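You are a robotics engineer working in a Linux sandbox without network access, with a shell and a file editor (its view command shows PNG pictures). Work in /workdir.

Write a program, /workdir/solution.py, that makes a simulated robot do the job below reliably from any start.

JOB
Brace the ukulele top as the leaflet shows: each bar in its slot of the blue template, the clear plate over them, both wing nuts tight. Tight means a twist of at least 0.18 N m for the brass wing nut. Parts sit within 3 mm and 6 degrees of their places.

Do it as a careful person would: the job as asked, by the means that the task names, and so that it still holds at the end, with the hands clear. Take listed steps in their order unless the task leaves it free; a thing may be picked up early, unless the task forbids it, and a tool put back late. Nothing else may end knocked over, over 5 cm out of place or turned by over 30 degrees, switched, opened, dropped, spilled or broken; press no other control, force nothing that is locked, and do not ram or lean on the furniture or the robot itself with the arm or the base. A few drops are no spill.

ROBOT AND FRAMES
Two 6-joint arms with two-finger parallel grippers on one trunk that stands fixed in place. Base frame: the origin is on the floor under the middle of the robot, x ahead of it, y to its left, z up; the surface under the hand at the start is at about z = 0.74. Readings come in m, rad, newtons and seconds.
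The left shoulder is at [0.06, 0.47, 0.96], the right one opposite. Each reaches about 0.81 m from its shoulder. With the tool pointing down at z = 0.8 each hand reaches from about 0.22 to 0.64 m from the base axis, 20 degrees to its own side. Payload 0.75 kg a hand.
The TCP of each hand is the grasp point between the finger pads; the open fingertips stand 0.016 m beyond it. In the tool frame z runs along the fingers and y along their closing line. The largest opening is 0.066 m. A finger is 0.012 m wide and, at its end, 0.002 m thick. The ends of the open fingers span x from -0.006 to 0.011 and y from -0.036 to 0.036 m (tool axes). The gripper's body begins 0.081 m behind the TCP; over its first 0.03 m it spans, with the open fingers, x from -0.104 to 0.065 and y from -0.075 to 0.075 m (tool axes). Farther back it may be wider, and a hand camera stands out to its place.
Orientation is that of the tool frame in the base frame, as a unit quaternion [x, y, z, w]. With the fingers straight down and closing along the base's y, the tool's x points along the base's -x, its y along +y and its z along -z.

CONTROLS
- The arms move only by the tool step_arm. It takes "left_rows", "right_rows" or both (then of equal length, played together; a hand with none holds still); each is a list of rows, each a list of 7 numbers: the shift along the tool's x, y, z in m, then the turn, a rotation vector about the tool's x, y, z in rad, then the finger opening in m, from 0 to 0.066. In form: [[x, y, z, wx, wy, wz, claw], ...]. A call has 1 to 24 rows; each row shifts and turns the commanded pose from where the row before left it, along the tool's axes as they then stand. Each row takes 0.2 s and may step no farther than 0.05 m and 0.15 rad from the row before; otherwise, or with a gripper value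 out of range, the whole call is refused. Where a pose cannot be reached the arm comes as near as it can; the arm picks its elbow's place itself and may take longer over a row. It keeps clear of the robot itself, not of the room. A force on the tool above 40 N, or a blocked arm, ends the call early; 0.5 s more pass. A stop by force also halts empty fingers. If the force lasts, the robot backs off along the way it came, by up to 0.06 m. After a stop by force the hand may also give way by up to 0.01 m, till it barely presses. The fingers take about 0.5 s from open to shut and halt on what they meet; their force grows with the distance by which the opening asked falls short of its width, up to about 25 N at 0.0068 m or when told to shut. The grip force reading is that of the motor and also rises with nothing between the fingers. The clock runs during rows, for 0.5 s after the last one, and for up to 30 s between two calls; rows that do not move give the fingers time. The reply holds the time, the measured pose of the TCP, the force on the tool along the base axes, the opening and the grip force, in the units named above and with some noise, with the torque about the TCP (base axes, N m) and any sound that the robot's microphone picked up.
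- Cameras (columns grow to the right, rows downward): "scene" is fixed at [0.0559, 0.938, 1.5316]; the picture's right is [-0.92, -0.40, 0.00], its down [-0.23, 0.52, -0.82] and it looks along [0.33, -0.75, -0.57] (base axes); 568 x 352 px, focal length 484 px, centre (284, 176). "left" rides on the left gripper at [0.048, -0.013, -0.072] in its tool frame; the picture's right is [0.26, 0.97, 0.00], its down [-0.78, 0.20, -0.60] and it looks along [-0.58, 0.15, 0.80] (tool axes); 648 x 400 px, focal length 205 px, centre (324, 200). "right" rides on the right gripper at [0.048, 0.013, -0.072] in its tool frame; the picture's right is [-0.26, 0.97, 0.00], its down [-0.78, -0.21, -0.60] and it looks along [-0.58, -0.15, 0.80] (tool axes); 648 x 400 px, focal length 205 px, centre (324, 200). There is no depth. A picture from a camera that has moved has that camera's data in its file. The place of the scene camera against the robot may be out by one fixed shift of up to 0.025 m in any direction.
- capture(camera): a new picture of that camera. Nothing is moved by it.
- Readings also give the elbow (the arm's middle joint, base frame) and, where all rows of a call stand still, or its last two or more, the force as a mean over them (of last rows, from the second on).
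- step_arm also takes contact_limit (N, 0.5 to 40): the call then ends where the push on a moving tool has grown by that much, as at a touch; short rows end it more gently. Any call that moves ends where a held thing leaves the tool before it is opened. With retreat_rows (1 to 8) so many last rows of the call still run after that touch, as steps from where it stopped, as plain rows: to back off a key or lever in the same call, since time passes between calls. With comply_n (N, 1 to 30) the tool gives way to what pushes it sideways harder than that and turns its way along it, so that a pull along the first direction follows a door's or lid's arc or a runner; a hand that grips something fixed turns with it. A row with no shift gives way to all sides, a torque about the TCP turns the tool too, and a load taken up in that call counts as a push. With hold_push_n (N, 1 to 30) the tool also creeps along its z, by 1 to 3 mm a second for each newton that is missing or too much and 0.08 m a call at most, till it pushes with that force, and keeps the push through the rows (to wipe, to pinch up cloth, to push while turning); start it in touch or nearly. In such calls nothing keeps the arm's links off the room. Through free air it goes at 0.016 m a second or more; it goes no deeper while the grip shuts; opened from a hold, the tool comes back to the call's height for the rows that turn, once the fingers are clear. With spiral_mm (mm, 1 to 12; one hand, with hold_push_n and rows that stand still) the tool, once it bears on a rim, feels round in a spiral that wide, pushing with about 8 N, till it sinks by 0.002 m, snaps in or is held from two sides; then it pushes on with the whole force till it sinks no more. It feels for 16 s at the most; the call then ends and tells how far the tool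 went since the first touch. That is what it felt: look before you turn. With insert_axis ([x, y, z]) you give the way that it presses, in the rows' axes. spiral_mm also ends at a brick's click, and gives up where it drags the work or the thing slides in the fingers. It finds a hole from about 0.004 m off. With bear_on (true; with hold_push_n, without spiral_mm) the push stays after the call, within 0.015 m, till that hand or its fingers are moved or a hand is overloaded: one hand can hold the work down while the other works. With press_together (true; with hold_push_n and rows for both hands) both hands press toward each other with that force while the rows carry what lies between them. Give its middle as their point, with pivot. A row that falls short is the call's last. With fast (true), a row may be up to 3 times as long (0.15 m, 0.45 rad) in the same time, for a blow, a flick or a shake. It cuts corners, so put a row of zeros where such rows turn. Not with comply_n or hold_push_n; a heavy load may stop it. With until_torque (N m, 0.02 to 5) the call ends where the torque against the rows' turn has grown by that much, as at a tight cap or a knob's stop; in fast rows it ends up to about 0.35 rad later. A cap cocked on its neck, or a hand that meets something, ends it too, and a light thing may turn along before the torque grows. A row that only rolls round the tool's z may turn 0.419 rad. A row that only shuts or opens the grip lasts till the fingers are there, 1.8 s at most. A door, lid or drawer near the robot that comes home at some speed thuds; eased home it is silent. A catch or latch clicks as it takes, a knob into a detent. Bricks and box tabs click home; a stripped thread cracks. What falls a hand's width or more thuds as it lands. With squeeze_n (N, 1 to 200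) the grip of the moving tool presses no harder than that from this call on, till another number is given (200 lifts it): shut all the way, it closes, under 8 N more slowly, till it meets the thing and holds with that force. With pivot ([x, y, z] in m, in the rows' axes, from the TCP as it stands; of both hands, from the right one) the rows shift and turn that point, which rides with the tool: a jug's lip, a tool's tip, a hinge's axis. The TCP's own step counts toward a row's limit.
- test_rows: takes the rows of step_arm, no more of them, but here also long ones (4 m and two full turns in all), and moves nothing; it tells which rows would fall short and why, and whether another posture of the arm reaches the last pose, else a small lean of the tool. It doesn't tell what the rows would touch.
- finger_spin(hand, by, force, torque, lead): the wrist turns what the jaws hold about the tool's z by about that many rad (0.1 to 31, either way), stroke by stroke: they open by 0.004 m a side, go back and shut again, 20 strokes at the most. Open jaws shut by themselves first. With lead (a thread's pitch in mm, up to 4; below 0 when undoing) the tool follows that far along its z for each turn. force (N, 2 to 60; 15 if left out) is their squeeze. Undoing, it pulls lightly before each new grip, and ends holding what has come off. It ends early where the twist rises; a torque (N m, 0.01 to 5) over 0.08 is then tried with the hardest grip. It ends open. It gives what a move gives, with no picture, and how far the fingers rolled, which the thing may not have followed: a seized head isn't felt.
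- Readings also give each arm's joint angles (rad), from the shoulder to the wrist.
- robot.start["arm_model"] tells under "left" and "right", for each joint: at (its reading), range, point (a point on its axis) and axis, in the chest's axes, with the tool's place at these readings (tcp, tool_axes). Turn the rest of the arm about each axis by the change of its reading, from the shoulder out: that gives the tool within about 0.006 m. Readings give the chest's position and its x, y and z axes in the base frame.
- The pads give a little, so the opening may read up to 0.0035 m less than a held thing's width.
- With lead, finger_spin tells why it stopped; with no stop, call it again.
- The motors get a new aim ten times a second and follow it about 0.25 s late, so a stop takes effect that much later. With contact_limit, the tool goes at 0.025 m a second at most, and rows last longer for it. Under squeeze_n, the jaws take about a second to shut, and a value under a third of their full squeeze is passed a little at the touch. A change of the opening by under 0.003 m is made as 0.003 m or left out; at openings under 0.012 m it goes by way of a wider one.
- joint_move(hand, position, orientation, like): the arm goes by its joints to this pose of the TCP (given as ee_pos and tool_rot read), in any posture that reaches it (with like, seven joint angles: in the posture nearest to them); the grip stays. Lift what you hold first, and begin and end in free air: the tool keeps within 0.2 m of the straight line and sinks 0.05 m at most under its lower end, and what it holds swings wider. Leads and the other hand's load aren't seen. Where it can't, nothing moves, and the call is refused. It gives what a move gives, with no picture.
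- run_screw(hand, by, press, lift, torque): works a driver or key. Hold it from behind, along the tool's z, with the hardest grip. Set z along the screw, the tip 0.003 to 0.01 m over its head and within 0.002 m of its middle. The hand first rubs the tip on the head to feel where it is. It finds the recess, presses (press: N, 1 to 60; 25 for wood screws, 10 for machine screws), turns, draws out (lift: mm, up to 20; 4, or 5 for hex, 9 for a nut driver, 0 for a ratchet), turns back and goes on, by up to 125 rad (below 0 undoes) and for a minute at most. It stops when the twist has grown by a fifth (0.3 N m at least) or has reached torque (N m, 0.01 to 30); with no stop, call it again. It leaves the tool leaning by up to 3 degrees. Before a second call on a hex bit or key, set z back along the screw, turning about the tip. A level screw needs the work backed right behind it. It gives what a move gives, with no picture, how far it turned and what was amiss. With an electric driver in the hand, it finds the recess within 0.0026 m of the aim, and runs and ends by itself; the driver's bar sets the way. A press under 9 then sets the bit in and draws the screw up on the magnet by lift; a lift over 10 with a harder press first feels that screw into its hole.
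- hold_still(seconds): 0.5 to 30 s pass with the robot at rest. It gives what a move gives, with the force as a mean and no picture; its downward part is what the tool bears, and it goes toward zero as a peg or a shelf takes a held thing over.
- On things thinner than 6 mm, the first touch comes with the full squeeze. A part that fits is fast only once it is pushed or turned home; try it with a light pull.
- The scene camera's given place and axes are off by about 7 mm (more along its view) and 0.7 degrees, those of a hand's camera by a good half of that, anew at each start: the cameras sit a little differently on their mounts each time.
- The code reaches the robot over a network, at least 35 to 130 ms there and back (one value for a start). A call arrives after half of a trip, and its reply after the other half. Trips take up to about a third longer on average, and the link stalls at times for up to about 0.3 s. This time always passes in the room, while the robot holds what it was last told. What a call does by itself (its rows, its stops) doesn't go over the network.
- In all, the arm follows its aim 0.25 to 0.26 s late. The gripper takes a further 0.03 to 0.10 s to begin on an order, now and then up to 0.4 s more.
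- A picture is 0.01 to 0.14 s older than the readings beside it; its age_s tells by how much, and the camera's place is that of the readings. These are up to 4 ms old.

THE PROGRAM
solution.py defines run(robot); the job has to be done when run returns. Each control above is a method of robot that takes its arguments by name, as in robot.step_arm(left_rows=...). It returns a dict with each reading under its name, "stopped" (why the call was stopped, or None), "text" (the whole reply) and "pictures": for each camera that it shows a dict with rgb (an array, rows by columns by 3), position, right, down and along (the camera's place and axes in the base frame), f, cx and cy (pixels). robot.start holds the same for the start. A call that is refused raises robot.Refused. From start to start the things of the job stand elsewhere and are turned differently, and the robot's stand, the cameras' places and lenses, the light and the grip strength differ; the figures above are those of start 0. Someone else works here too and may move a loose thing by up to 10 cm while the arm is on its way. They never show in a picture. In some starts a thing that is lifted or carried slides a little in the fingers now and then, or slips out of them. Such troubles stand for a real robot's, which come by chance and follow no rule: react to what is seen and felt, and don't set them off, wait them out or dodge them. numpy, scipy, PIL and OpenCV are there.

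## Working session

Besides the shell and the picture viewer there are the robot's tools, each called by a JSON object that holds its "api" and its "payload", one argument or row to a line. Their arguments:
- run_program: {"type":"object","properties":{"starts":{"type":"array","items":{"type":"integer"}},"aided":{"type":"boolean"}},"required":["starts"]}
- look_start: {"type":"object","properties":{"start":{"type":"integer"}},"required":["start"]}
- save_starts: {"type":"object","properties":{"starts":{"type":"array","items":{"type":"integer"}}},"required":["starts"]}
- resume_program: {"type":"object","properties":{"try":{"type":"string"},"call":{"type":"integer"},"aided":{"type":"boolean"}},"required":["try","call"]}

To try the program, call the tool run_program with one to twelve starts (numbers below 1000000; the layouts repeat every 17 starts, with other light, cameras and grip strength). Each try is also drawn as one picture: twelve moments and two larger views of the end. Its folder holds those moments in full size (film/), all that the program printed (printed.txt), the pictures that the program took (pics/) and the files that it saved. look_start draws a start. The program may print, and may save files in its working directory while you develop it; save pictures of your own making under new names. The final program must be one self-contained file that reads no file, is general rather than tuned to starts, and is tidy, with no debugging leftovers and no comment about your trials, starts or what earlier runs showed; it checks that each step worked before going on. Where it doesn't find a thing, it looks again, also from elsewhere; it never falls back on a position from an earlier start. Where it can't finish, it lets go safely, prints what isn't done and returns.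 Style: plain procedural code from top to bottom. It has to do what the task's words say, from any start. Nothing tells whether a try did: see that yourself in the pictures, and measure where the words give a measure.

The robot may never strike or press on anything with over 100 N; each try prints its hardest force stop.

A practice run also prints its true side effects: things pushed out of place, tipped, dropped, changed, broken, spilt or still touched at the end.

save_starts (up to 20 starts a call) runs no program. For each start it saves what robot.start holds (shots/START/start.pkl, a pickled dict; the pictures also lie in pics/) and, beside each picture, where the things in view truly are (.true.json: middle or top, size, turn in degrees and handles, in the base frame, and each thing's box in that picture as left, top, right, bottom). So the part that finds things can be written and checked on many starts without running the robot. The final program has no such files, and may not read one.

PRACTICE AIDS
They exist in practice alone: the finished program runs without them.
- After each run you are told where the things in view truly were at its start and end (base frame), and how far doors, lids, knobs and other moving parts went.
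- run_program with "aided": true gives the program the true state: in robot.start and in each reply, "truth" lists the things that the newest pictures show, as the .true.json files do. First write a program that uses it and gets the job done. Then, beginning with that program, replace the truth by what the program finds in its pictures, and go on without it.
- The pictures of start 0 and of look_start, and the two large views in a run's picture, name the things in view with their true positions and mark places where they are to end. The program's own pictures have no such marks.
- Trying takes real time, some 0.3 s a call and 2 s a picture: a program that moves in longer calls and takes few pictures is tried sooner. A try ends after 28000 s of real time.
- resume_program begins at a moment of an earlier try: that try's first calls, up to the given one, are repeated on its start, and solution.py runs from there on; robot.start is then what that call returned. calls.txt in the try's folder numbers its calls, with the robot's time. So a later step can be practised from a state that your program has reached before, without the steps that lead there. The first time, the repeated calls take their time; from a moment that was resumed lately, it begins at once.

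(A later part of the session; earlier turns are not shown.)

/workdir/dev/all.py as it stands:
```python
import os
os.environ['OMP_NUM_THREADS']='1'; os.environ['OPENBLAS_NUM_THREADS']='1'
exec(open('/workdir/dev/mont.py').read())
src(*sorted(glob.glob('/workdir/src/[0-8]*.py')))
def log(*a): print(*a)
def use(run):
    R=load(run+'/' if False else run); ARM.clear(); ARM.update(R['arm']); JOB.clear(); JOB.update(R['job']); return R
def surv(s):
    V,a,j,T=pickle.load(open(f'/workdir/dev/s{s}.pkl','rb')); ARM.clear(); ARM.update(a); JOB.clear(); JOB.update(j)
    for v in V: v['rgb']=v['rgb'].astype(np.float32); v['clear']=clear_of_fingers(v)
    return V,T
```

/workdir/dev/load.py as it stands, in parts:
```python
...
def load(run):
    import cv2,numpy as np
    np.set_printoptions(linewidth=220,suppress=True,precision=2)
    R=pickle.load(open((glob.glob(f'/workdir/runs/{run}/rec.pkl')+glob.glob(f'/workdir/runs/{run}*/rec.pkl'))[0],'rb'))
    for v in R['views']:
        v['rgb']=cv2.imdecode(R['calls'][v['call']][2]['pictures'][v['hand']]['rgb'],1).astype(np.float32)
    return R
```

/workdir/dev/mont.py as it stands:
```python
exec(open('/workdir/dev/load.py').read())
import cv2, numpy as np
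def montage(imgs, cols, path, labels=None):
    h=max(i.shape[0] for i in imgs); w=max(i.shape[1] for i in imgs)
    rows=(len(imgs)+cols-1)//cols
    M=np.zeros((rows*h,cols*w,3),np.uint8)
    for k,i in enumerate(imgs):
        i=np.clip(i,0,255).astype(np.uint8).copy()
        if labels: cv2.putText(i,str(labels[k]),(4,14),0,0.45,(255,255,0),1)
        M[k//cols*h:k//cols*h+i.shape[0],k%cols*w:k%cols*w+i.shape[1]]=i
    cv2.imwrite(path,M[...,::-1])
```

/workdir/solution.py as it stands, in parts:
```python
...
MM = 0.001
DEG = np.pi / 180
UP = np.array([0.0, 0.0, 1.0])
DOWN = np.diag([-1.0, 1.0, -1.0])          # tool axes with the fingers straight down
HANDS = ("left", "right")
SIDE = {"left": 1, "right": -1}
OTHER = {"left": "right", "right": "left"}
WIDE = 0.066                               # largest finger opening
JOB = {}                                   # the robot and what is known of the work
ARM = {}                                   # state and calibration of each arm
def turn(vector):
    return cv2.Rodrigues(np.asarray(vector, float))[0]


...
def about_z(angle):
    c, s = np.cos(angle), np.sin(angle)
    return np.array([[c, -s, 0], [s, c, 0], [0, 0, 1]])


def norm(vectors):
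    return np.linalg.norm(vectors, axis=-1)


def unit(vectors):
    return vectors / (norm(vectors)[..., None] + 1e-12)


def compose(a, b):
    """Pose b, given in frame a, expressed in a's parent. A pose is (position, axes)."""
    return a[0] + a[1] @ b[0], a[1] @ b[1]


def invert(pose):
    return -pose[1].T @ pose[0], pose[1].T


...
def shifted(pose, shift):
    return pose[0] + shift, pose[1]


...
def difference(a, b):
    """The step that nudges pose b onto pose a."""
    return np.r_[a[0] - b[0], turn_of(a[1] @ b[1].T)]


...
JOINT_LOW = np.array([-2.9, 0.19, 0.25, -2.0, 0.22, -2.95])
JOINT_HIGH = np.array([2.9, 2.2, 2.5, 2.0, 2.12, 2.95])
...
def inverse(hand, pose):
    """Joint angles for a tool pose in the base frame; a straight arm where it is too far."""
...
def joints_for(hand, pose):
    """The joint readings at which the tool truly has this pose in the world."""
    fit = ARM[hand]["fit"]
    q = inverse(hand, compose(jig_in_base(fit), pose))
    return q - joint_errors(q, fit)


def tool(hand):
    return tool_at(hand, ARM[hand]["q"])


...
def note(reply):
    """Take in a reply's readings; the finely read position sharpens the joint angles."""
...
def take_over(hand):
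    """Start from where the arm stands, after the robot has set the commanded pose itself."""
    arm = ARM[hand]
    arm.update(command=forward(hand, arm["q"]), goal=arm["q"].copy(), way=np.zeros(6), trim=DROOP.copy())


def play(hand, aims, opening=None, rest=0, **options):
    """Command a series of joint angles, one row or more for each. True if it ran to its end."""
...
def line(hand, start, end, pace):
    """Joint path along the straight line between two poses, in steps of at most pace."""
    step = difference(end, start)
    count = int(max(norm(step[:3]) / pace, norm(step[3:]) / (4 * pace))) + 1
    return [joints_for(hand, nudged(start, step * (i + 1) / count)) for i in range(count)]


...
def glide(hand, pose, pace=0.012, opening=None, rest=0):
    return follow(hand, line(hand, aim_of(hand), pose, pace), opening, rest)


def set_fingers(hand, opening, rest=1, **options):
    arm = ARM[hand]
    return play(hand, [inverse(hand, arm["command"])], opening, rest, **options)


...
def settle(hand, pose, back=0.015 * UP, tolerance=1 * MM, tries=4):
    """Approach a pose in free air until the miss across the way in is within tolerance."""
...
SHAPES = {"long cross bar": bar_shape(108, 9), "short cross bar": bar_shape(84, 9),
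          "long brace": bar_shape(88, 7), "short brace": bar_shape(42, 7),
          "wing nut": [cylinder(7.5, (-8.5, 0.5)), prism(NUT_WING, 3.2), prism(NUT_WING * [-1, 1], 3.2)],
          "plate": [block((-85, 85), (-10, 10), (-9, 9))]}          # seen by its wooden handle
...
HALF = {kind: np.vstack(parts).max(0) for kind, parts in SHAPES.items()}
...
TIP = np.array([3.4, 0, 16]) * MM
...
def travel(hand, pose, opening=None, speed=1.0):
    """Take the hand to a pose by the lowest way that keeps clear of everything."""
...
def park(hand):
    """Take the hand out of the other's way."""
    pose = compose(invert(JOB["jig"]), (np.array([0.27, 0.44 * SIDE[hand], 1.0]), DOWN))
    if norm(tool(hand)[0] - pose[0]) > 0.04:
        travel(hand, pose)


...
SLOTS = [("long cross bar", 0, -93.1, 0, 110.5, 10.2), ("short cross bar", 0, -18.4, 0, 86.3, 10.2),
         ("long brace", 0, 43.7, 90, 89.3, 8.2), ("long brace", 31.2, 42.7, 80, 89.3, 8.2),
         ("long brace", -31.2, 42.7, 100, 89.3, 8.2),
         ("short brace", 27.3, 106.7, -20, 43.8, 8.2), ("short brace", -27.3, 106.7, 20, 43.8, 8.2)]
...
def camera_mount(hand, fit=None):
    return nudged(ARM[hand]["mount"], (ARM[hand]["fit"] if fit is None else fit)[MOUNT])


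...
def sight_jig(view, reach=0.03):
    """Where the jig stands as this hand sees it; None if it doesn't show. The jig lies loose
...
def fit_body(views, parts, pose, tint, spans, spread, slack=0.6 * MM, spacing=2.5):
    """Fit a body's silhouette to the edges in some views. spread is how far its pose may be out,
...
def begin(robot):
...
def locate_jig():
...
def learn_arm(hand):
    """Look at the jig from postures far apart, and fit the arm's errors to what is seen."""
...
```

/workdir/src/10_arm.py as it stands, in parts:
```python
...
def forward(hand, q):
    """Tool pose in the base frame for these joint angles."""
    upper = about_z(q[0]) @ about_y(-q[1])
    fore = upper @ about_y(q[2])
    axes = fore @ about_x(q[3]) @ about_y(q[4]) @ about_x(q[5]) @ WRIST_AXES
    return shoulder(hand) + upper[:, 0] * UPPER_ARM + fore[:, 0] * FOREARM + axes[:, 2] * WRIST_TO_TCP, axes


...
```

View /workdir/v/a.png

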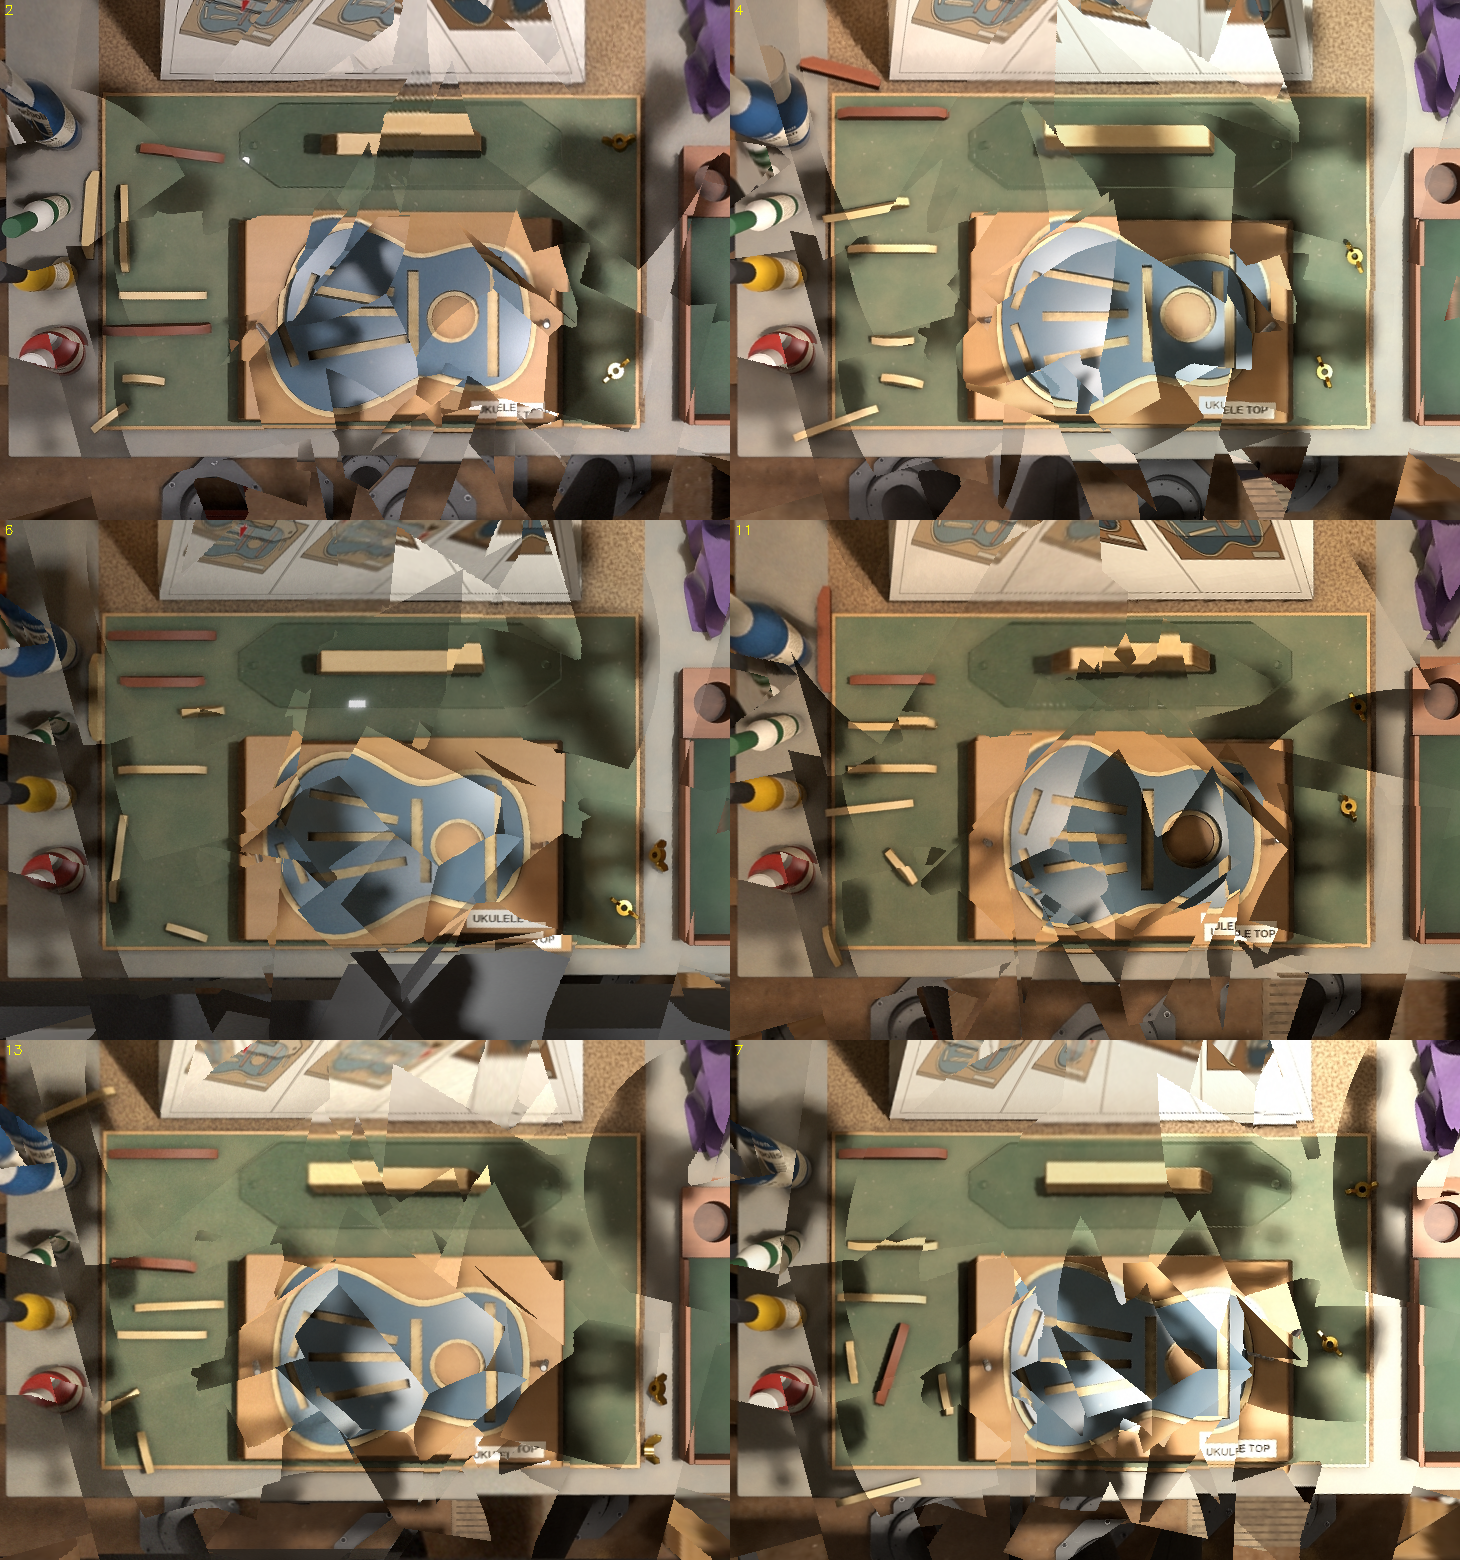

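```bash
cd /workdir && ls runs runs/010_start5 && head -12 runs/010_start5/calls.txt | cut -c1-220 && tail -3 runs/010_start5/calls.txt | cut -c1-200 && tail -22 runs/010_start5/log.txt | cut -c1-220; python3 - <<'E'
exec(open('dev/all.py').read())
R=load('010_start5'); print(len(R['calls']))
n,k,d=R['calls'][10]; print(n, d.keys()); print(d['text'][:900])
for n,k,d in R['calls']:
    if n=='capture':
        p=list(d['pictures'].values())[0]; print({a:b for a,b in p.items() if a!='rgb'}); print(d['truth'][:2]); break
E
```

```text
runs:
002_start1
003_start0
005_start0
005_start5
006_start0
007_start0
008_start0
009_start0
009_start5
010_start1
010_start11
010_start13
010_start14
010_start16
010_start2
010_start4
010_start5
010_start6
010_start7
010_start8
010_start9

runs/010_start5:
calls.txt
film
film.png
log.txt
pics
printed.txt
rec.pkl
solution.py
1 7.0 s step_arm
2 7.8 s joint_move
3 11.3 s step_arm
4 12.1 s joint_move
5 17.1 s step_arm
6 17.2 s capture
7 21.0 s step_arm
8 21.1 s capture
9 25.3 s step_arm
10 25.4 s capture
11 30.4 s step_arm
12 30.5 s capture
77 176.4 s step_arm
78 178.4 s step_arm
79 183.1 s step_arm
[36 81s] appr right [ 2.21 -2.06  1.44 -0.66 -6.58  4.49] [-2.9  26.42  3.96 -3.9  -9.03 -2.11] [ 1. -1.  1.  1. -1.  1.]
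[37 83s] appr right [-0.65  3.01  1.42  7.27 -2.09 -0.94] [-0.51 25.71 -1.12 -1.56 -9.89  0.47] [ 1. -1.  1.  1. -1.  1.]
[38 85s] appr right [-1.32 -0.02 -2.49 -0.12  4.22 -1.55] [  0.01  24.63   3.15   0.92 -13.2    1.55] [ 1. -1.  1.  1. -1.  1.]
[39 87s] appr right [-0.24 -1.03  0.28 -1.64 -1.15  1.85] [ -0.09  28.04   9.03  -0.57 -15.29   0.38] [ 1. -1.  1.  1. -1.  1.]
[42 96s] calib left 338 0.84 [ -4.53  40.68   1.27 -99.83  62.36  -4.54] 1
[44 102s] calib left 201 0.77 [ 0.3   5.05 -1.35 -2.4  -7.18  8.43] 1
[46 109s] calib left 337 0.77 [-1.86  0.53 -1.68  2.19  0.02  3.39] 1
[48 114s] calib left 284 0.73 [  0.9    0.19   0.45  -3.21 -10.12  -3.07] 1
[50 120s] calib left 302 0.83 [  2.73  -1.92   4.94  -6.9  -11.26   6.5 ] 1
[52 127s] calib left 292 0.71 [-0.35  0.08  0.4  -0.04 -8.    0.51] 1
[54 131s] calib left 175 0.76 [-0.02  0.39 -0.41  6.29  3.81  5.37] 1
[56 136s] calib left 311 0.69 [ 2.41 -1.23  0.22  4.98  3.24 -4.47] 1
[56 136s] fit left [  0.   -31.86 -34.32 -77.5  -43.18 -55.94   9.18 -13.57   0.27  -3.04   0.22  -4.2    2.61  -0.83  -5.39 -44.72  -6.87   1.19   4.43  48.3 ]
[70 162s] appr left [  1.47  -4.29  12.73 -17.86 -11.73   2.26] [ -1.4   15.57 -11.4   -1.91   2.15  -2.84] [ 1. -1.  1.  1. -1.  1.]
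[71 164s] appr left [  1.14  -2.48   4.01 -10.83  -6.37  -2.44] [ -1.79  17.89 -16.87  -3.46   0.73  -1.18] [ 1. -1.  1.  1. -1.  1.]
[72 166s] appr left [ 0.05 -0.8  -0.3  -2.67 -4.36 -1.82] [ -2.82  19.2  -13.4   -2.23  -4.98  -1.02] [ 1. -1.  1.  1. -1.  1.]
[73 168s] appr left [-1.87  0.6  -0.67  6.51  6.05  2.21] [ -4.06  18.06 -13.82  -2.57   1.03  -3.86] [ 1. -1.  1.  1. -1.  1.]
[75 172s] appr left [ 0.9   1.64 -1.43 -1.91  1.   -0.29] [-1.02 18.42 -9.08 -4.2  -3.74 -0.03] [ 1. -1.  1.  1. -1.  1.]
[76 174s] appr left [-0.3   0.67 -0.49  0.72  0.79  2.41] [-0.65 19.15 -6.16 -4.25 -5.02 -1.45] [ 1. -1.  1.  1. -1.  1.]
[77 176s] appr left [ 0.97  0.07  1.22 -0.48 -4.29  2.23] [-0.37 20.44 -6.68 -2.05 -5.56 -3.61] [ 1. -1.  1.  1. -1.  1.]
[78 178s] appr left [-0.59 -0.9   0.35  0.87  3.8  -4.48] [ -1.25  18.14 -11.76  -3.76  -0.19  -0.53] [ 1. -1.  1.  1. -1.  1.]
[79 183s] real time 314.0121 cpu 32.7128
79
step_arm dict_keys(['stopped', 'text', 'clock', 'left_ee_pos', 'left_tool_rot', 'left_ft_force', 'left_torque', 'left_finger_gap', 'left_gripper_force', 'left_joint angles', 'left_elbow', 'right_ee_pos', 'right_tool_rot', 'right_ft_force', 'right_torque', 'right_finger_gap', 'right_gripper_force', 'right_joint angles', 'right_elbow', "right joints allow a turn about the tool's z of", 'chest position', 'chest axes', 'truth', 'pictures'])
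clock: 30.4
left_ee_pos: [0.2681, 0.4401, 0.9974]
left_tool_rot: [0.0, 1.0, -0.001, -0.004]
left_ft_force: [-1.0, 1.3, 0.2]
left_torque: [-0.05, -0.07, 0.01]
left_finger_gap: 0.0661
left_gripper_force: 0.0
left_joint angles: [0.14, -0.469, 0.0, 2.232, 0.003, 1.388, 0.138]
left_elbow: [-0.0221, 0.481, 1.2551]
right_ee_pos: [0.3574, -0.1221, 0.8907]
right_tool_rot: [0.77, -0.577, -0.03, -0.27]
right_ft_force: [4.7, 5.6, -2.2]
right_torque: [-0.04, 0.13, 0.04]
right_finger_gap: 0.0661
right_gripper_force: 0.0
right_joint angles: [0.812, 0.195, 0.0, 2.025, 0.309, 0.401, -1.297]
right_elbow: [0.14, -0.385, 1.243]
right joints allow a turn about the tool's z of: [4.363, -1.745]
chest position: [0.0001, -0.0, 0.9601]
chest axes: [[1.0, 0.0, 0.0], [0.0, 1.0, 0.0], [0.0, 0.0, 1.0]]
{'position': array([ 0.51, -0.17,  0.93]), 'right': array([-0.71, -0.64, -0.28]), 'down': array([-0.46,  0.13,  0.88]), 'along': array([-0.53,  0.76, -0.38]), 'f': 204.7, 'cx': 324.0, 'cy': 200.0, 'age_s': 0.021}
[{'name': 'long cross bar', 'centre': [0.618, 0.223, 0.753], 'size': [0.108, 0.009, 0.013], 'yaw': -90.0, 'tilt': 0, 'foot_top_z': [0.747, 0.76]}, {'name': 'short cross bar', 'centre': [0.436, 0.214, 0.753], 'size': [0.084, 0.009, 0.013], 'yaw': 86.0, 'tilt': 0, 'foot_top_z': [0.747, 0.76]}]
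```

```bash
cd /workdir && cat > dev/hook.py <<'E'


# ---- dev hooks
import pickle, time, traceback, base64, zlib
DEV = {"views": [], "calls": [], "log": open("log.txt", "w"), "truth": None, "clock": 0, "seen": {}, "marks": {}, "base": 0}
np.set_printoptions(linewidth=200, suppress=True, precision=2)
def log(*a):
    print(f"[{DEV['base'] + len(DEV['calls'])} {DEV['clock']:.0f}s]", *[round(float(x), 3) if isinstance(x, float) else x for x in a], file=DEV["log"], flush=True)
def mark(name=""):
    n = DEV["base"] + len(DEV["calls"])
    DEV["marks"][n] = pickle.dumps((n, ARM, {k: v for k, v in JOB.items() if k != "robot"}, DEV.get("origin"), DEV["seen"]))
    log("MARK", name)
def resumed(robot):
    if not STATE: return False
    n, a, j, DEV["origin"], DEV["seen"] = pickle.loads(zlib.decompress(base64.b64decode(STATE)))
    ARM.update(a); JOB.update(j); JOB["robot"] = robot; DEV["base"] = n
    return True
def truths(t):
    for x in t or []:
        if "size" in x and x["name"] == "bracing jig" and DEV.get("origin") is None: DEV["origin"] = np.array([*x["centre"][:2], 0.74])
    return [x for x in t or [] if "size" in x]
def true_near(kind, p):
    name = {"wing nut": "brass wing nut", "plate": "clear clamping plate"}.get(kind, kind)
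    c = [(np.array(x["centre"]) - DEV["origin"], x["yaw"], x["tilt"]) for x in DEV["truth"] or [] if x["name"] == name]
    if not c: return None
    c = min(c, key=lambda x: norm(x[0] - p))
    return f"({c[0][0]*1000:.0f},{c[0][1]*1000:.0f},{c[0][2]*1000:.0f} y{c[1]:.0f} T{c[2]})"
def show(pose):
    a = pose[1]
    return f"({pose[0][0]*1000:.1f},{pose[0][1]*1000:.1f},{pose[0][2]*1000:.1f} y{np.degrees(np.arctan2(a[1,0],a[0,0])):.1f} p{np.degrees(np.arcsin(a[2,0])):.1f} r{np.degrees(np.arctan2(a[2,1],a[2,2])):.1f})"
class Rec:
    def __init__(s, r): s.r = r; s.start = r.start; s.Refused = r.Refused; DEV["truth"] = truths(r.start.get("truth"))
    def __getattr__(s, n):
        def f(**k):
            try: o = getattr(s.r, n)(**k)
            except s.Refused as e:
                log("REFUSED", n, e); raise
            if o.get("truth") is not None: DEV["truth"] = truths(o["truth"])
            DEV["clock"] = o.get("clock", DEV["clock"])
            d = dict(o)
            if d.get("pictures"): d["pictures"] = {c: {**p, "rgb": cv2.imencode(".png", p["rgb"])[1]} for c, p in d["pictures"].items()}
            DEV["calls"].append((n, k, d))
            if o.get("stopped"): log("STOPPED", n, o["stopped"])
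            extra = [l for l in o.get("text", "").split("\n") if not l.startswith(("clock", "left_", "right_", "chest", "left joints", "right joints"))]
            if extra and n != "capture": log("TEXT", n, " | ".join(extra)[:500])
            return o
        return f
_look = look
def look(hand):
    v = _look(hand)
    DEV["views"].append({**{a: b for a, b in v.items() if a in ("hand", "f", "q", "centre", "gap", "camera")}, "call": len(DEV["calls"]) - 1, "n": DEV["base"] + len(DEV["calls"]), "tag": DEV.get("tag"),
                         "tools": {h: tool(h) for h in HANDS}, "gaps": {h: ARM[h]["gap"] for h in HANDS}, "mount": camera_mount(hand), "truth": DEV["truth"],
                         "things": [dict(t) for t in JOB["things"]], "place": JOB["place"], "filled": list(JOB["filled"])})
    return v
_run = run
def run(robot):
    t = time.time()
    try: _run(Rec(robot))
    except Exception:
        log(traceback.format_exc()); print(traceback.format_exc()[-400:])
    mark("end")
    log("real time", time.time() - t, "cpu", time.process_time())
    pickle.dump({"start": robot.start, "calls": DEV["calls"], "views": DEV["views"], "arm": ARM, "job": {k: v for k, v in JOB.items() if k != "robot"}, "marks": DEV["marks"], "origin": DEV.get("origin")}, open("rec.pkl", "wb"))
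E
cat > build.sh <<'E'
#!/bin/sh
# usage: [FROM=run:call] build.sh main.py  (dev build with hooks)
cd /workdir && cat src/[0-8]*.py "$@" dev/hook.py > solution.py
python3 - >> solution.py <<'P'
import os,pickle,base64,zlib
f=os.environ.get('FROM'); s=''
if f:
    r,n=f.split(':'); s=base64.b64encode(zlib.compress(pickle.load(open(f'/workdir/runs/{r}/rec.pkl','rb'))['marks'][int(n)])).decode()
print(f'STATE = "{s}"')
P
python3 -m py_compile solution.py && wc -l solution.py
E
cat > src/30_grasp.py <<'E'
# ---------------------------------------------------------------- taking hold

def is_bar(thing):
    return thing["kind"] not in ("plate", "wing nut")


def grip_at(point, up, across, lean):
    """Tool pose in a part's frame: fingertips at the point, closing along across, coming from up
    and leaning about the closing line."""
    along = -turn(lean * across) @ up
    axes = np.c_[np.cross(across, along), across, along]
    return point - axes @ TIP, axes


def grips(kind, up):
    """Ways to hold a part from the side that faces along up (in its own frame): cost, grip, width."""
    half, found = HALF[kind], []
    if kind == "wing nut":
        side = unit(up * [0, 1, 1])
        for flip in (1, -1):
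            for lean in np.arange(-48, 49, 8) * DEG:
                grip = grip_at(np.array([0, 0, 2.5 * MM]), side, np.array([flip, 0.0, 0]), lean)
                found.append((1 + abs(lean), shifted(grip, 3.5 * MM * grip[1][:, 2]), 2 * half[0]))
            if up[2] > 0.9:
                grip = grip_at(np.array([0, 0, -5.5 * MM]), UP, np.array([0.0, flip, 0]), 0)
                found.append((0, (grip[0] * UP, grip[1]), 2 * half[1]))
        return found
    face = 1 + int(abs(up[2]) > abs(up[1]))
    up = np.eye(3)[face] * np.sign(up[face])
    across = np.cross(up, [1, 0, 0])
    rise = 1.5 * MM if face == 1 else 4 * MM
    for offset in np.linspace(-1, 1, 9) * (half[0] - 11 * MM):
        for lean in np.arange(-42, 43, 7) * DEG:
            point = np.array([offset, 0, 0]) + up * (rise + 5 * MM * abs(np.sin(lean)) - half[face])
            cost = 1.5 * lean ** 2 + (offset / (0.03 if kind == "plate" else 0.04)) ** 2
            found += [(cost, grip_at(point, up, flip * across, lean), 2 * half[3 - face]) for flip in (1, -1)]
    return found


def strain(hand, pose):
    """How awkward a pose is for an arm; infinite where it is out of reach."""
    q = joints_for(hand, pose)
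    spare = np.minimum(q - JOINT_LOW, JOINT_HIGH - q)
    return np.inf if spare.min() < 0 else float(np.exp(-spare / 0.12).sum() + 0.1 * q[3] ** 2)


def hold_from_jaws(thing, hand, pose):
    """The grip that results when the jaws shut at this pose: they centre and square the part."""
    position, axes = compose(invert(pose), thing["pose"])
    shut = np.argmax(abs(axes[1]))
    axis = axes[:, shut] * np.sign(axes[1, shut])
    swing = turn(np.cross(axis, [0, 1, 0]) / np.sinc(np.arccos(min(axis[1], 1)) / np.pi))
    return invert((TIP + (swing @ (position - TIP)) * [1, 0, 1], swing @ axes))


def held_pose(thing):
    return compose(tool(thing["hand"]), invert(thing["grip"]))


def tint_of(kind):
    return (-0.7, -0.3, 1) if kind == "wing nut" else (-1.5, 1, 0.5)


def inspect_grip(thing, views):
    """Fit the held part's outline in the hand's own pictures. Returns the share that agrees."""
    own = [{**view, "camera": camera_mount(view["hand"])} for view in views]
    spread = np.array([4 * MM, 0.4 * MM, 2.5 * MM, 3 * DEG, 5 * DEG, 1 * DEG])
    pose, share, sight, information = fit_body(own, SHAPES[thing["kind"]], invert(thing["grip"]), tint_of(thing["kind"]), (8, 6, 4, 3, 2, 2), spread, slack=0.05 * MM)
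    log("grip", thing["kind"], round(share, 2), round(sight, 2), difference(pose, invert(thing["grip"])) * 1000, np.sqrt(np.diag(np.linalg.inv(information + np.diag(1 / spread ** 2)))) * 1000)
    if share > 0.4:
        thing["grip"] = invert(pose)
    return share
E
cat > dev/common.py <<'E'
def true_things():
    T = {}
    for x in DEV["truth"]:
        kind = {"brass wing nut": "wing nut", "clear clamping plate": "plate"}.get(x["name"], x["name"])
        if kind in SHAPES:
            p = np.array(x["centre"]) - DEV["origin"] + (kind == "plate") * 4 * MM * UP + (x["tilt"] == 0) * 0.5 * MM * UP
            JOB["things"].append(dict(kind=kind, pose=(p, about_z(x["yaw"] * DEG)), hand=None, grip=None, done=False, tilt=x["tilt"]))

def setup(robot, hands=("right", "left")):
    begin(robot); locate_jig(); true_things()
    for h in HANDS:
        p = (np.array([0.27, 0.44 * SIDE[h], 1.0]), DOWN)
        travel(h, compose(invert(JOB["jig"]), p))
        note(robot.joint_move(hand=h, position=list(map(float, p[0])), orientation=[0.0, 1.0, 0.0, 0.0]))
        take_over(h); ARM[h].update(command=p, goal=inverse(h, p))
    for h in hands:
        park(OTHER[h]); DEV["tag"] = "calib"; learn_arm(h); DEV["tag"] = "work"
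    mark("calibrated")

def slot_pose(n, end=1):
    _, x, y, heading, _, _ = SLOTS[n]
    return np.array([x * MM, y * MM, 34.5 * MM]), about_z(heading * DEG + (end < 0) * np.pi)

def simple_pick(h, thing, targets):
    opts = []
    for cost, grip, width in grips(thing["kind"], thing["pose"][1][2]):
        a = strain(h, compose(thing["pose"], grip))
        if a < np.inf:
            for t in targets:
                opts.append((cost + a + strain(h, compose(t, grip)), grip, width, t))
    cost, grip, width, t = min(opts, key=lambda o: o[0])
    log("plan", h, thing["kind"], cost, show(grip))
    opening = min(width + 0.016, WIDE)
    pose = compose(thing["pose"], grip)
    travel(h, shifted(pose, 0.035 * UP), opening)
    v = look(h)
    spread = np.array([6 * MM, 6 * MM, 1 * MM, 1 * DEG, 1 * DEG, 6 * DEG])
    p, share, sight, _ = fit_body([v], SHAPES[thing["kind"]], thing["pose"], tint_of(thing["kind"]), (12, 8, 6, 4, 3, 2, 2), spread, slack=0.1 * MM)
    log("hover", show(p), share, sight, true_near(thing["kind"], p[0]))
    if share > 0.4: thing["pose"] = p
    pose = compose(thing["pose"], grip)
    settle(h, shifted(pose, 0.014 * UP), tolerance=1.5 * MM)
    glide(h, pose, 0.003)
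    log("at grasp", difference(pose, tool(h)) * 1000)
    set_fingers(h, 0)
    log("gap", ARM[h]["gap"] * 1000, width * 1000, difference(pose, tool(h)) * 1000)
    thing.update(hand=h, grip=hold_from_jaws(thing, h, tool(h)))
    glide(h, shifted(pose, 0.04 * UP), 0.008)
    v = look(h); inspect_grip(thing, [v])
    log("lifted", show(held_pose(thing)), true_near(thing["kind"], held_pose(thing)[0]), ARM[h]["gap"] * 1000)
    return t, v
E
cat > dev/exp4.py <<'E'
def run(robot):
    if not resumed(robot): setup(robot)
    h = "left"
    thing = [t for t in JOB["things"] if t["kind"] == "long cross bar"][0]
    t, v = simple_pick(h, thing, [slot_pose(0, 1), slot_pose(0, -1)])
    JOB["target"] = t
    travel(h, shifted(compose(t, thing["grip"]), np.array([0, 0.016, 0.02])))
    v2 = look(h); inspect_grip(thing, [v2]); inspect_grip(thing, [v, v2]); log("jig", show(sight_jig(v2)))
    log("held", show(held_pose(thing)), true_near(thing["kind"], held_pose(thing)[0]))
    mark("hover")
    arm = ARM[h]
    pose = shifted(compose(t, thing["grip"]), 0.025 * UP)
    settle(h, pose)
    c = inverse(h, arm["command"]); q0 = arm["q"].copy(); c0 = c.copy()
    for joints, size, n in (([0, 3, 4, 5], 1.5e-3, 12), ([1, 2], 2.5e-3, 16)):
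        for sgn in (1, -1):
            for i in range(n):
                c[joints] += sgn * size * np.array([1, 1, -1, 1, 1, 1])[joints]
                play(h, [c])
                log("stair", (c - c0) * 1000, (arm["q"] - q0) * 1000)
    mark("stairs")
E
./build.sh dev/common.py dev/exp4.py
```

```text
1087 solution.py
```

{"api": "run_program", "payload": {
  "starts": [10],
  "aided": true
}}

```text
start 10: the program ran to its end; ended at 204 s after 108 calls; force stops 0; side effects: br bar0 is still touched; picture: runs/011_start10/film.png
truly, at the start (base frame, m): long cross bar middle [0.518, 0.373, 0.753], turned -90.0 degrees; short cross bar middle [0.473, 0.373, 0.753], turned -90.0 degrees; long brace middle [0.428, 0.373, 0.753], turned -90.0 degrees; long brace middle [0.305, 0.372, 0.753], turned -103.0 degrees; long brace middle [0.338, 0.373, 0.753], turned -90.0 degrees; clear clamping plate middle [0.488, 0.135, 0.76], turned -90.0 degrees; brass wing nut middle [0.255, -0.098, 0.755], turned -114.0 degrees; brass wing nut middle [0.442, -0.094, 0.755], turned 91.0 degrees; bracing jig middle [0.313, 0.135, 0.777], turned -90.0 degrees; fretboard oil bottle middle [0.358, 0.475, 0.78], turned -90.0 degrees; string cleaner bottle middle [0.428, 0.475, 0.782], turned -90.0 degrees; green job board middle [0.373, 0.165, 0.743], turned -90.0 degrees; guitar polish bottle middle [0.503, 0.475, 0.79], turned -90.0 degrees; fret wax bottle middle [0.283, 0.475, 0.766], turned -90.0 degrees; black foam pad middle [0.424, 0.721, 0.851]; wooden care kit middle [0.348, -0.25, 0.755], turned -90.0 degrees
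truly, at the end (base frame, m): long cross bar middle [0.315, 0.044, 0.802], turned 1.0 degrees; long brace middle [0.428, 0.373, 0.753], turned -90.0 degrees; long brace middle [0.305, 0.372, 0.753], turned -103.0 degrees; long brace middle [0.338, 0.373, 0.753], turned -90.0 degrees; clear clamping plate middle [0.488, 0.135, 0.76], turned -90.0 degrees; brass wing nut middle [0.255, -0.098, 0.755], turned -114.0 degrees; brass wing nut middle [0.442, -0.094, 0.755], turned 91.0 degrees; bracing jig middle [0.313, 0.135, 0.777], turned -90.0 degrees; green job board middle [0.373, 0.165, 0.743], turned -90.0 degrees; wooden care kit middle [0.348, -0.25, 0.755], turned -90.0 degrees; bracing leaflet middle [0.653, 0.165, 0.873], turned -90.0 degrees; purple polishing cloth middle [0.595, -0.222, 0.761], its own corners [[0.528, -0.246, 0.741], [0.615, -0.317, 0.742], [0.663, -0.23, 0.764], [0.527, -0.16, 0.741]], 18% lying open; fret wax bottle middle [0.283, 0.475, 0.766], turned -90.0 degrees; fretboard oil bottle middle [0.358, 0.475, 0.78], turned -90.0 degrees; string cleaner bottle middle [0.428, 0.475, 0.782], turned -90.0 degrees
```

```bash
cd /workdir && grep -v calib runs/011_start10/log.txt | cut -c1-200; python3 - <<'E'
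exec(open('dev/all.py').read())
R=load('011_start10'); V=[v for v in R['views'] if v['tag']=='work']
montage([v['rgb'] for v in V],2,'v/a.png')
E
```

```text
[21 64s] fit right [ -0.    -2.66  -5.05 -18.54 -40.22 -37.16  -1.48  -1.58  -0.52   2.21   0.38  -0.95   0.27  -1.12  11.89  16.93   1.95  -0.1    1.48  38.06]
[38 120s] fit left [ -0.     2.04   0.54  16.59  25.98 -61.01  -0.01  -0.93   3.94  -4.18  -6.72  -1.26   4.35   6.28  -4.91  20.86   2.44   0.9   -1.82  50.87]
[38 120s] plan left long cross bar 0.039 (-3.4,0.0,13.5 y-0.0 p0.0 r-180.0)
[41 133s] hover (205.5,237.8,12.3 y-90.0 p-0.5 r-1.2) 0.87 1.0 (205,238,13 y-90 T0)
[43 137s] at grasp [ 1.9  -1.96  0.59 -5.97 -8.41  3.43]
[44 138s] gap 7.8 9.0 [ 0.94 -1.66  1.27 -4.49 -1.73  3.62]
[46 140s] grip long cross bar 0.93 0.51 [  0.75  -0.3    0.09  -9.42 -59.7    4.65] [ 0.14  0.26  1.4  13.93 19.75  3.81]
[46 140s] lifted (205.9,236.6,52.3 y-90.3 p-3.8 r-2.0) (205,237,53 y-90 T1) 7.8
[50 155s] grip long cross bar 0.83 0.51 [-0.13  0.11  0.73 15.98 15.26  2.21] [ 0.12  0.24  1.27 13.48 18.82  4.3 ]
[50 155s] grip long cross bar 0.85 0.51 [ 0.04  0.02 -0.   -5.85  0.56 -2.04] [ 0.1   0.22  1.17 11.56 14.22  2.83]
[50 155s] jig (-0.1,-0.1,0.1 y0.0 p0.3 r0.1)
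[50 155s] held (-0.2,-76.3,53.3 y-0.3 p0.8 r0.7) (0,-76,55 y0 T4)
[50 155s] MARK hover
[53 160s] stair [1.5 0.  0.  1.5 1.5 1.5] [ 0.15 -0.4   0.28  0.05  0.05  0.  ]
[54 161s] stair [3. 0. 0. 3. 3. 3.] [ 2.58 -0.38  0.58 -0.48 -0.46  0.  ]
[55 162s] stair [4.5 0.  0.  4.5 4.5 4.5] [ 4.59 -2.32  1.39  8.52  1.15 -1.  ]
[56 163s] stair [6. 0. 0. 6. 6. 6.] [ 4.76 -2.62  1.52  9.57  1.13 -3.  ]
[57 163s] stair [7.5 0.  0.  7.5 7.5 7.5] [ 5.55 -2.75  1.61  9.84  1.16 -3.  ]
[58 164s] stair [9. 0. 0. 9. 9. 9.] [ 6.49 -2.97  1.92  9.81  1.3  -3.  ]
[59 165s] stair [10.5  0.   0.  10.5 10.5 10.5] [ 6.82 -3.19  2.83 11.94  0.81 -3.  ]
[60 166s] stair [12.  0.  0. 12. 12. 12.] [ 8.85 -3.16  3.35 11.94  1.2  -1.  ]
[61 167s] stair [13.5  0.   0.  13.5 13.5 13.5] [12.92 -3.42  3.09 11.63  0.9   2.  ]
[62 167s] stair [15.  0.  0. 15. 15. 15.] [12.81 -3.4   3.36 22.59  5.1   4.  ]
[63 168s] stair [16.5  0.   0.  16.5 16.5 16.5] [13.54 -3.15  4.56 22.85  4.63  4.  ]
[64 169s] stair [18.  0.  0. 18. 18. 18.] [15.62 -3.4   6.67 22.88  4.61  6.  ]
[65 170s] stair [16.5  0.   0.  16.5 16.5 16.5] [15.77 -3.47  6.93 22.92  4.78  6.  ]
[66 170s] stair [15.  0.  0. 15. 15. 15.] [15.77 -3.64  6.93 22.92  4.72  6.  ]
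[67 171s] stair [13.5  0.   0.  13.5 13.5 13.5] [14.85 -3.8   6.93 22.61  4.64  4.  ]
[68 172s] stair [12.  0.  0. 12. 12. 12.] [14.41 -3.34  7.03 17.14  7.9   2.  ]
[69 173s] stair [10.5  0.   0.  10.5 10.5 10.5] [13.27 -5.62  5.33 16.74 10.    2.  ]
[70 174s] stair [9. 0. 0. 9. 9. 9.] [12.4  -5.51  5.16 16.79  9.92  2.  ]
[71 174s] stair [7.5 0.  0.  7.5 7.5 7.5] [ 9.51 -7.66  3.4  16.48 10.03  0.  ]
[72 175s] stair [6. 0. 0. 6. 6. 6.] [ 9.17 -8.21  2.96  9.06 -1.73 -1.  ]
[73 176s] stair [4.5 0.  0.  4.5 4.5 4.5] [ 9.03 -8.35  3.04  9.01 -1.73 -1.  ]
[74 177s] stair [3. 0. 0. 3. 3. 3.] [ 6.31 -8.4   2.9   8.77 -1.85 -1.  ]
[75 178s] stair [1.5 0.  0.  1.5 1.5 1.5] [ 4.17 -8.8   2.74  8.38 -2.13 -5.  ]
[76 178s] stair [0. 0. 0. 0. 0. 0.] [ 3.34 -8.96  2.71  6.78 -2.2  -3.  ]
[77 179s] stair [ 0.   2.5 -2.5  0.   0.   0. ] [ 2.46 -9.31  1.23  6.47 -1.96 -5.  ]
[78 180s] stair [ 0.  5. -5.  0.  0.  0.] [ 1.74 -9.01  1.66  6.9  -3.53 -5.  ]
[79 181s] stair [ 0.   7.5 -7.5  0.   0.   0. ] [ 1.94 -9.14  0.88  1.98 -7.14 -5.  ]
[80 182s] stair [  0.  10. -10.   0.   0.   0.] [ 1.81 -8.92 -0.23  2.94 -4.14 -5.  ]
[81 183s] stair [  0.   12.5 -12.5   0.    0.    0. ] [ 2.02 -8.   -0.05  3.   -4.41 -5.  ]
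[82 183s] stair [  0.  15. -15.   0.   0.   0.] [  1.88  -7.82  -0.34   4.96  -6.55 -10.  ]
[83 184s] stair [  0.   17.5 -17.5   0.    0.    0. ] [  1.74  -7.51  -1.82   2.91  -7.06 -10.  ]
[84 185s] stair [  0.  20. -20.   0.   0.   0.] [  1.65  -6.87  -7.24   1.89  -6.13 -10.  ]
[85 186s] stair [  0.   22.5 -22.5   0.    0.    0. ] [  1.9   -2.59 -12.3    1.95  -8.72 -10.  ]
[86 186s] stair [  0.  25. -25.   0.   0.   0.] [  1.82  -2.15 -12.45   1.93  -8.66 -10.  ]
[87 187s] stair [  0.   27.5 -27.5   0.    0.    0. ] [  1.48  -2.28 -17.45   1.82  -1.71 -10.  ]
[88 188s] stair [  0.  30. -30.   0.   0.   0.] [  1.66   2.75 -17.5    1.87  -7.1  -10.  ]
[89 189s] stair [  0.   32.5 -32.5   0.    0.    0. ] [  1.56   3.46 -19.23   1.84  -5.65 -10.  ]
[90 190s] stair [  0.  35. -35.   0.   0.   0.] [  1.53   8.19 -20.92   1.84  -6.25 -10.  ]
[91 190s] stair [  0.   37.5 -37.5   0.    0.    0. ] [  1.34   8.79 -22.84   1.78  -5.97 -10.  ]
[92 191s] stair [  0.  40. -40.   0.   0.   0.] [  1.49  12.99 -24.03   1.82  -5.67 -10.  ]
[93 192s] stair [  0.   37.5 -37.5   0.    0.    0. ] [  1.25  13.87 -23.96   1.73 -10.3  -10.  ]
[94 193s] stair [  0.  35. -35.   0.   0.   0.] [  1.13  13.94 -24.31   2.7   -8.53 -10.  ]
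[95 194s] stair [  0.   32.5 -32.5   0.    0.    0. ] [  1.2   14.16 -24.19   2.72  -8.36 -10.  ]
[96 194s] stair [  0.  30. -30.   0.   0.   0.] [  1.64  14.04 -24.3    2.87  -5.48 -10.  ]
[97 195s] stair [  0.   27.5 -27.5   0.    0.    0. ] [  1.9   14.51 -22.81   1.96  -8.67 -10.  ]
[98 196s] stair [  0.  25. -25.   0.   0.   0.] [  1.75  14.16 -21.14  -0.08  -9.05  -8.  ]
[99 197s] stair [  0.   22.5 -22.5   0.    0.    0. ] [  1.44  13.94 -17.93   4.81  -8.98 -10.  ]
[100 198s] stair [  0.  20. -20.   0.   0.   0.] [  1.37  14.05 -14.35  -0.21  -7.24  -7.  ]
[101 198s] stair [  0.   17.5 -17.5   0.    0.    0. ] [  1.15  14.43 -14.4    1.72  -4.13  -7.  ]
[102 199s] stair [  0.  15. -15.   0.   0.   0.] [  1.15  14.11 -14.39   1.72  -4.25  -7.  ]
[103 200s] stair [  0.   12.5 -12.5   0.    0.    0. ] [  1.57  13.28 -10.97   1.85  -6.25  -7.  ]
[104 201s] stair [  0.  10. -10.   0.   0.   0.] [ 1.62 10.39 -7.12  1.87 -6.32 -7.  ]
[105 202s] stair [ 0.   7.5 -7.5  0.   0.   0. ] [ 1.49  8.79 -5.42  1.82 -5.66 -7.  ]
[106 202s] stair [ 0.  5. -5.  0.  0.  0.] [ 1.56  3.66 -2.25  1.85 -2.31 -7.  ]
[107 203s] stair [ 0.   2.5 -2.5  0.   0.   0. ] [ 1.56  3.5  -2.24  1.85 -2.37 -7.  ]
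[108 204s] stair [0. 0. 0. 0. 0. 0.] [ 1.43  1.28  0.03  2.8  -4.26 -8.  ]
[108 204s] MARK stairs
[108 204s] MARK end
[108 204s] real time 368.11 cpu 53.658
```

View /workdir/v/a.png

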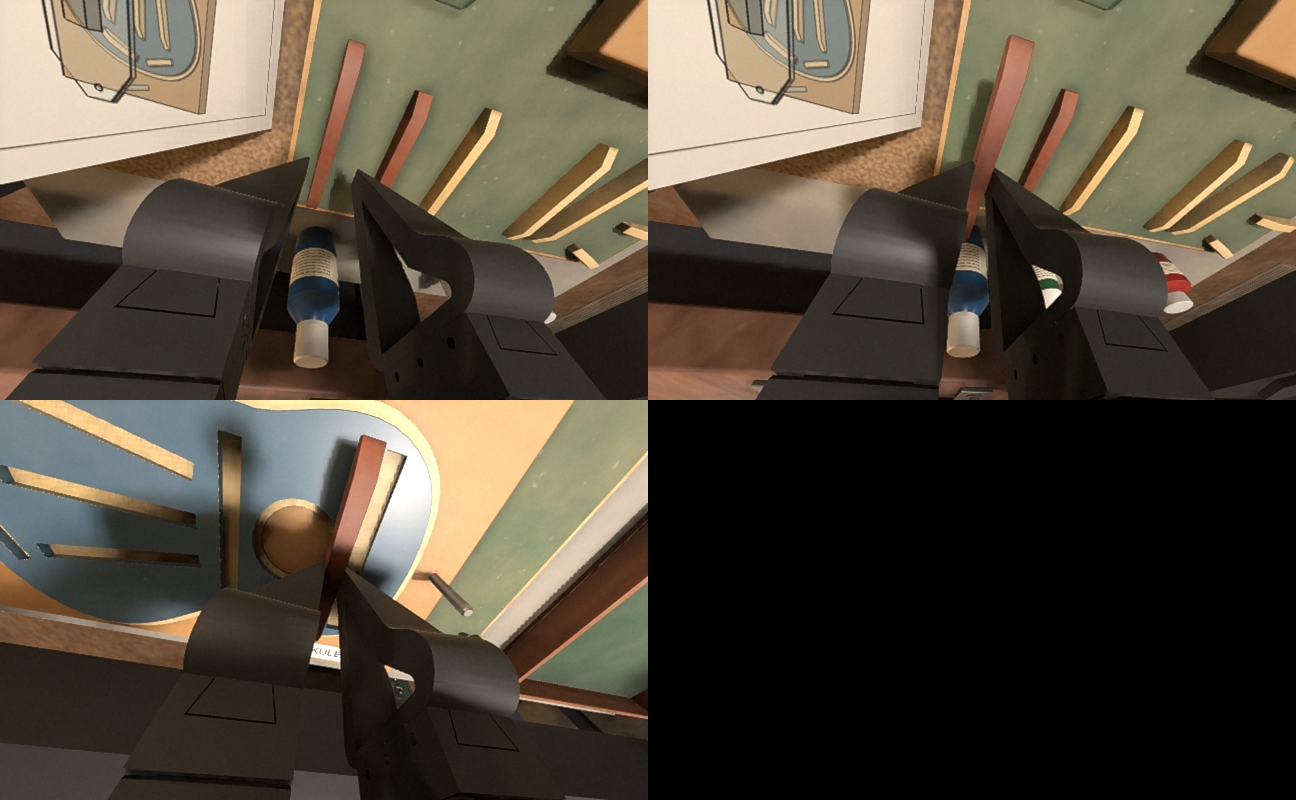

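```bash
cd /workdir && cat > dev/exp5.py <<'E'
def run(robot):
    resumed(robot)
    h = "left"; arm = ARM[h]
    note(robot.start); q0 = arm["q"].copy(); p0 = forward(h, q0)
    def go(tag, rows):
        r = note(robot.step_arm(left_rows=[list(map(float, x)) + [0.0] for x in rows]))
        d = difference(forward(h, arm["q"]), p0)
        log(tag, (arm["q"] - q0) * 1000, np.r_[d[:3] @ p0[1], d[3:] @ p0[1]] * 1000, arm["force"])
    for i in range(6): go("zero", [[0] * 6])
    for i in range(3): go("zero6", [[0] * 6] * 6)
    for i in range(6): go("tiny", [[(-1) ** i * 1e-5, 0, 0, 0, 0, 0]])
    for i in range(6): go("0.1", [[(-1) ** i * 1e-4, 0, 0, 0, 0, 0]])
    for i in range(16): go("x.5", [[5e-4, 0, 0, 0, 0, 0]])
    for i in range(4): go("x2slow", [[2e-4, 0, 0, 0, 0, 0]] * 10)
    for i in range(4): go("x2fast", [[2e-3, 0, 0, 0, 0, 0]])
    for i in range(3):
        note(robot.hold_still(seconds=2)); log("still", (arm["q"] - q0) * 1000)
E
FROM=011_start10:50 ./build.sh dev/common.py dev/exp5.py
```

```text
1083 solution.py
```

{"api": "resume_program", "payload": {
  "try": "011_start10",
  "call": 50,
  "aided": true
}}

```text
start 10: the program ran to its end; ended at 209 s after 48 calls; force stops 0; side effects: br bar0 is still touched; picture: runs/012_start10/film.png
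truly, at the start (base frame, m): long cross bar middle [0.518, 0.373, 0.753], turned -90.0 degrees; short cross bar middle [0.473, 0.373, 0.753], turned -90.0 degrees; long brace middle [0.428, 0.373, 0.753], turned -90.0 degrees; long brace middle [0.305, 0.372, 0.753], turned -103.0 degrees; long brace middle [0.338, 0.373, 0.753], turned -90.0 degrees; clear clamping plate middle [0.488, 0.135, 0.76], turned -90.0 degrees; brass wing nut middle [0.255, -0.098, 0.755], turned -114.0 degrees; brass wing nut middle [0.442, -0.094, 0.755], turned 91.0 degrees; bracing jig middle [0.313, 0.135, 0.777], turned -90.0 degrees; fretboard oil bottle middle [0.358, 0.475, 0.78], turned -90.0 degrees; string cleaner bottle middle [0.428, 0.475, 0.782], turned -90.0 degrees; green job board middle [0.373, 0.165, 0.743], turned -90.0 degrees; guitar polish bottle middle [0.503, 0.475, 0.79], turned -90.0 degrees; fret wax bottle middle [0.283, 0.475, 0.766], turned -90.0 degrees; black foam pad middle [0.424, 0.721, 0.851]; wooden care kit middle [0.348, -0.25, 0.755], turned -90.0 degrees
truly, at the end (base frame, m): long cross bar middle [0.333, 0.059, 0.793], turned 0.0 degrees; short cross bar middle [0.473, 0.373, 0.753], turned -90.0 degrees; long brace middle [0.428, 0.373, 0.753], turned -90.0 degrees; long brace middle [0.305, 0.372, 0.753], turned -103.0 degrees; long brace middle [0.338, 0.373, 0.753], turned -90.0 degrees; clear clamping plate middle [0.488, 0.135, 0.76], turned -90.0 degrees; brass wing nut middle [0.255, -0.098, 0.755], turned -114.0 degrees; brass wing nut middle [0.442, -0.094, 0.755], turned 91.0 degrees; bracing jig middle [0.313, 0.135, 0.777], turned -90.0 degrees; green job board middle [0.373, 0.165, 0.743], turned -90.0 degrees; wooden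 care kit middle [0.348, -0.25, 0.755], turned -90.0 degrees; bracing leaflet middle [0.653, 0.165, 0.873], turned -90.0 degrees; purple polishing cloth middle [0.595, -0.222, 0.761], its own corners [[0.528, -0.246, 0.741], [0.615, -0.317, 0.742], [0.663, -0.23, 0.764], [0.527, -0.16, 0.741]], 18% lying open; fretboard oil bottle middle [0.358, 0.475, 0.78], turned -90.0 degrees; fret wax bottle middle [0.283, 0.475, 0.766], turned -90.0 degrees; string cleaner bottle middle [0.428, 0.475, 0.782], turned -90.0 degrees
```

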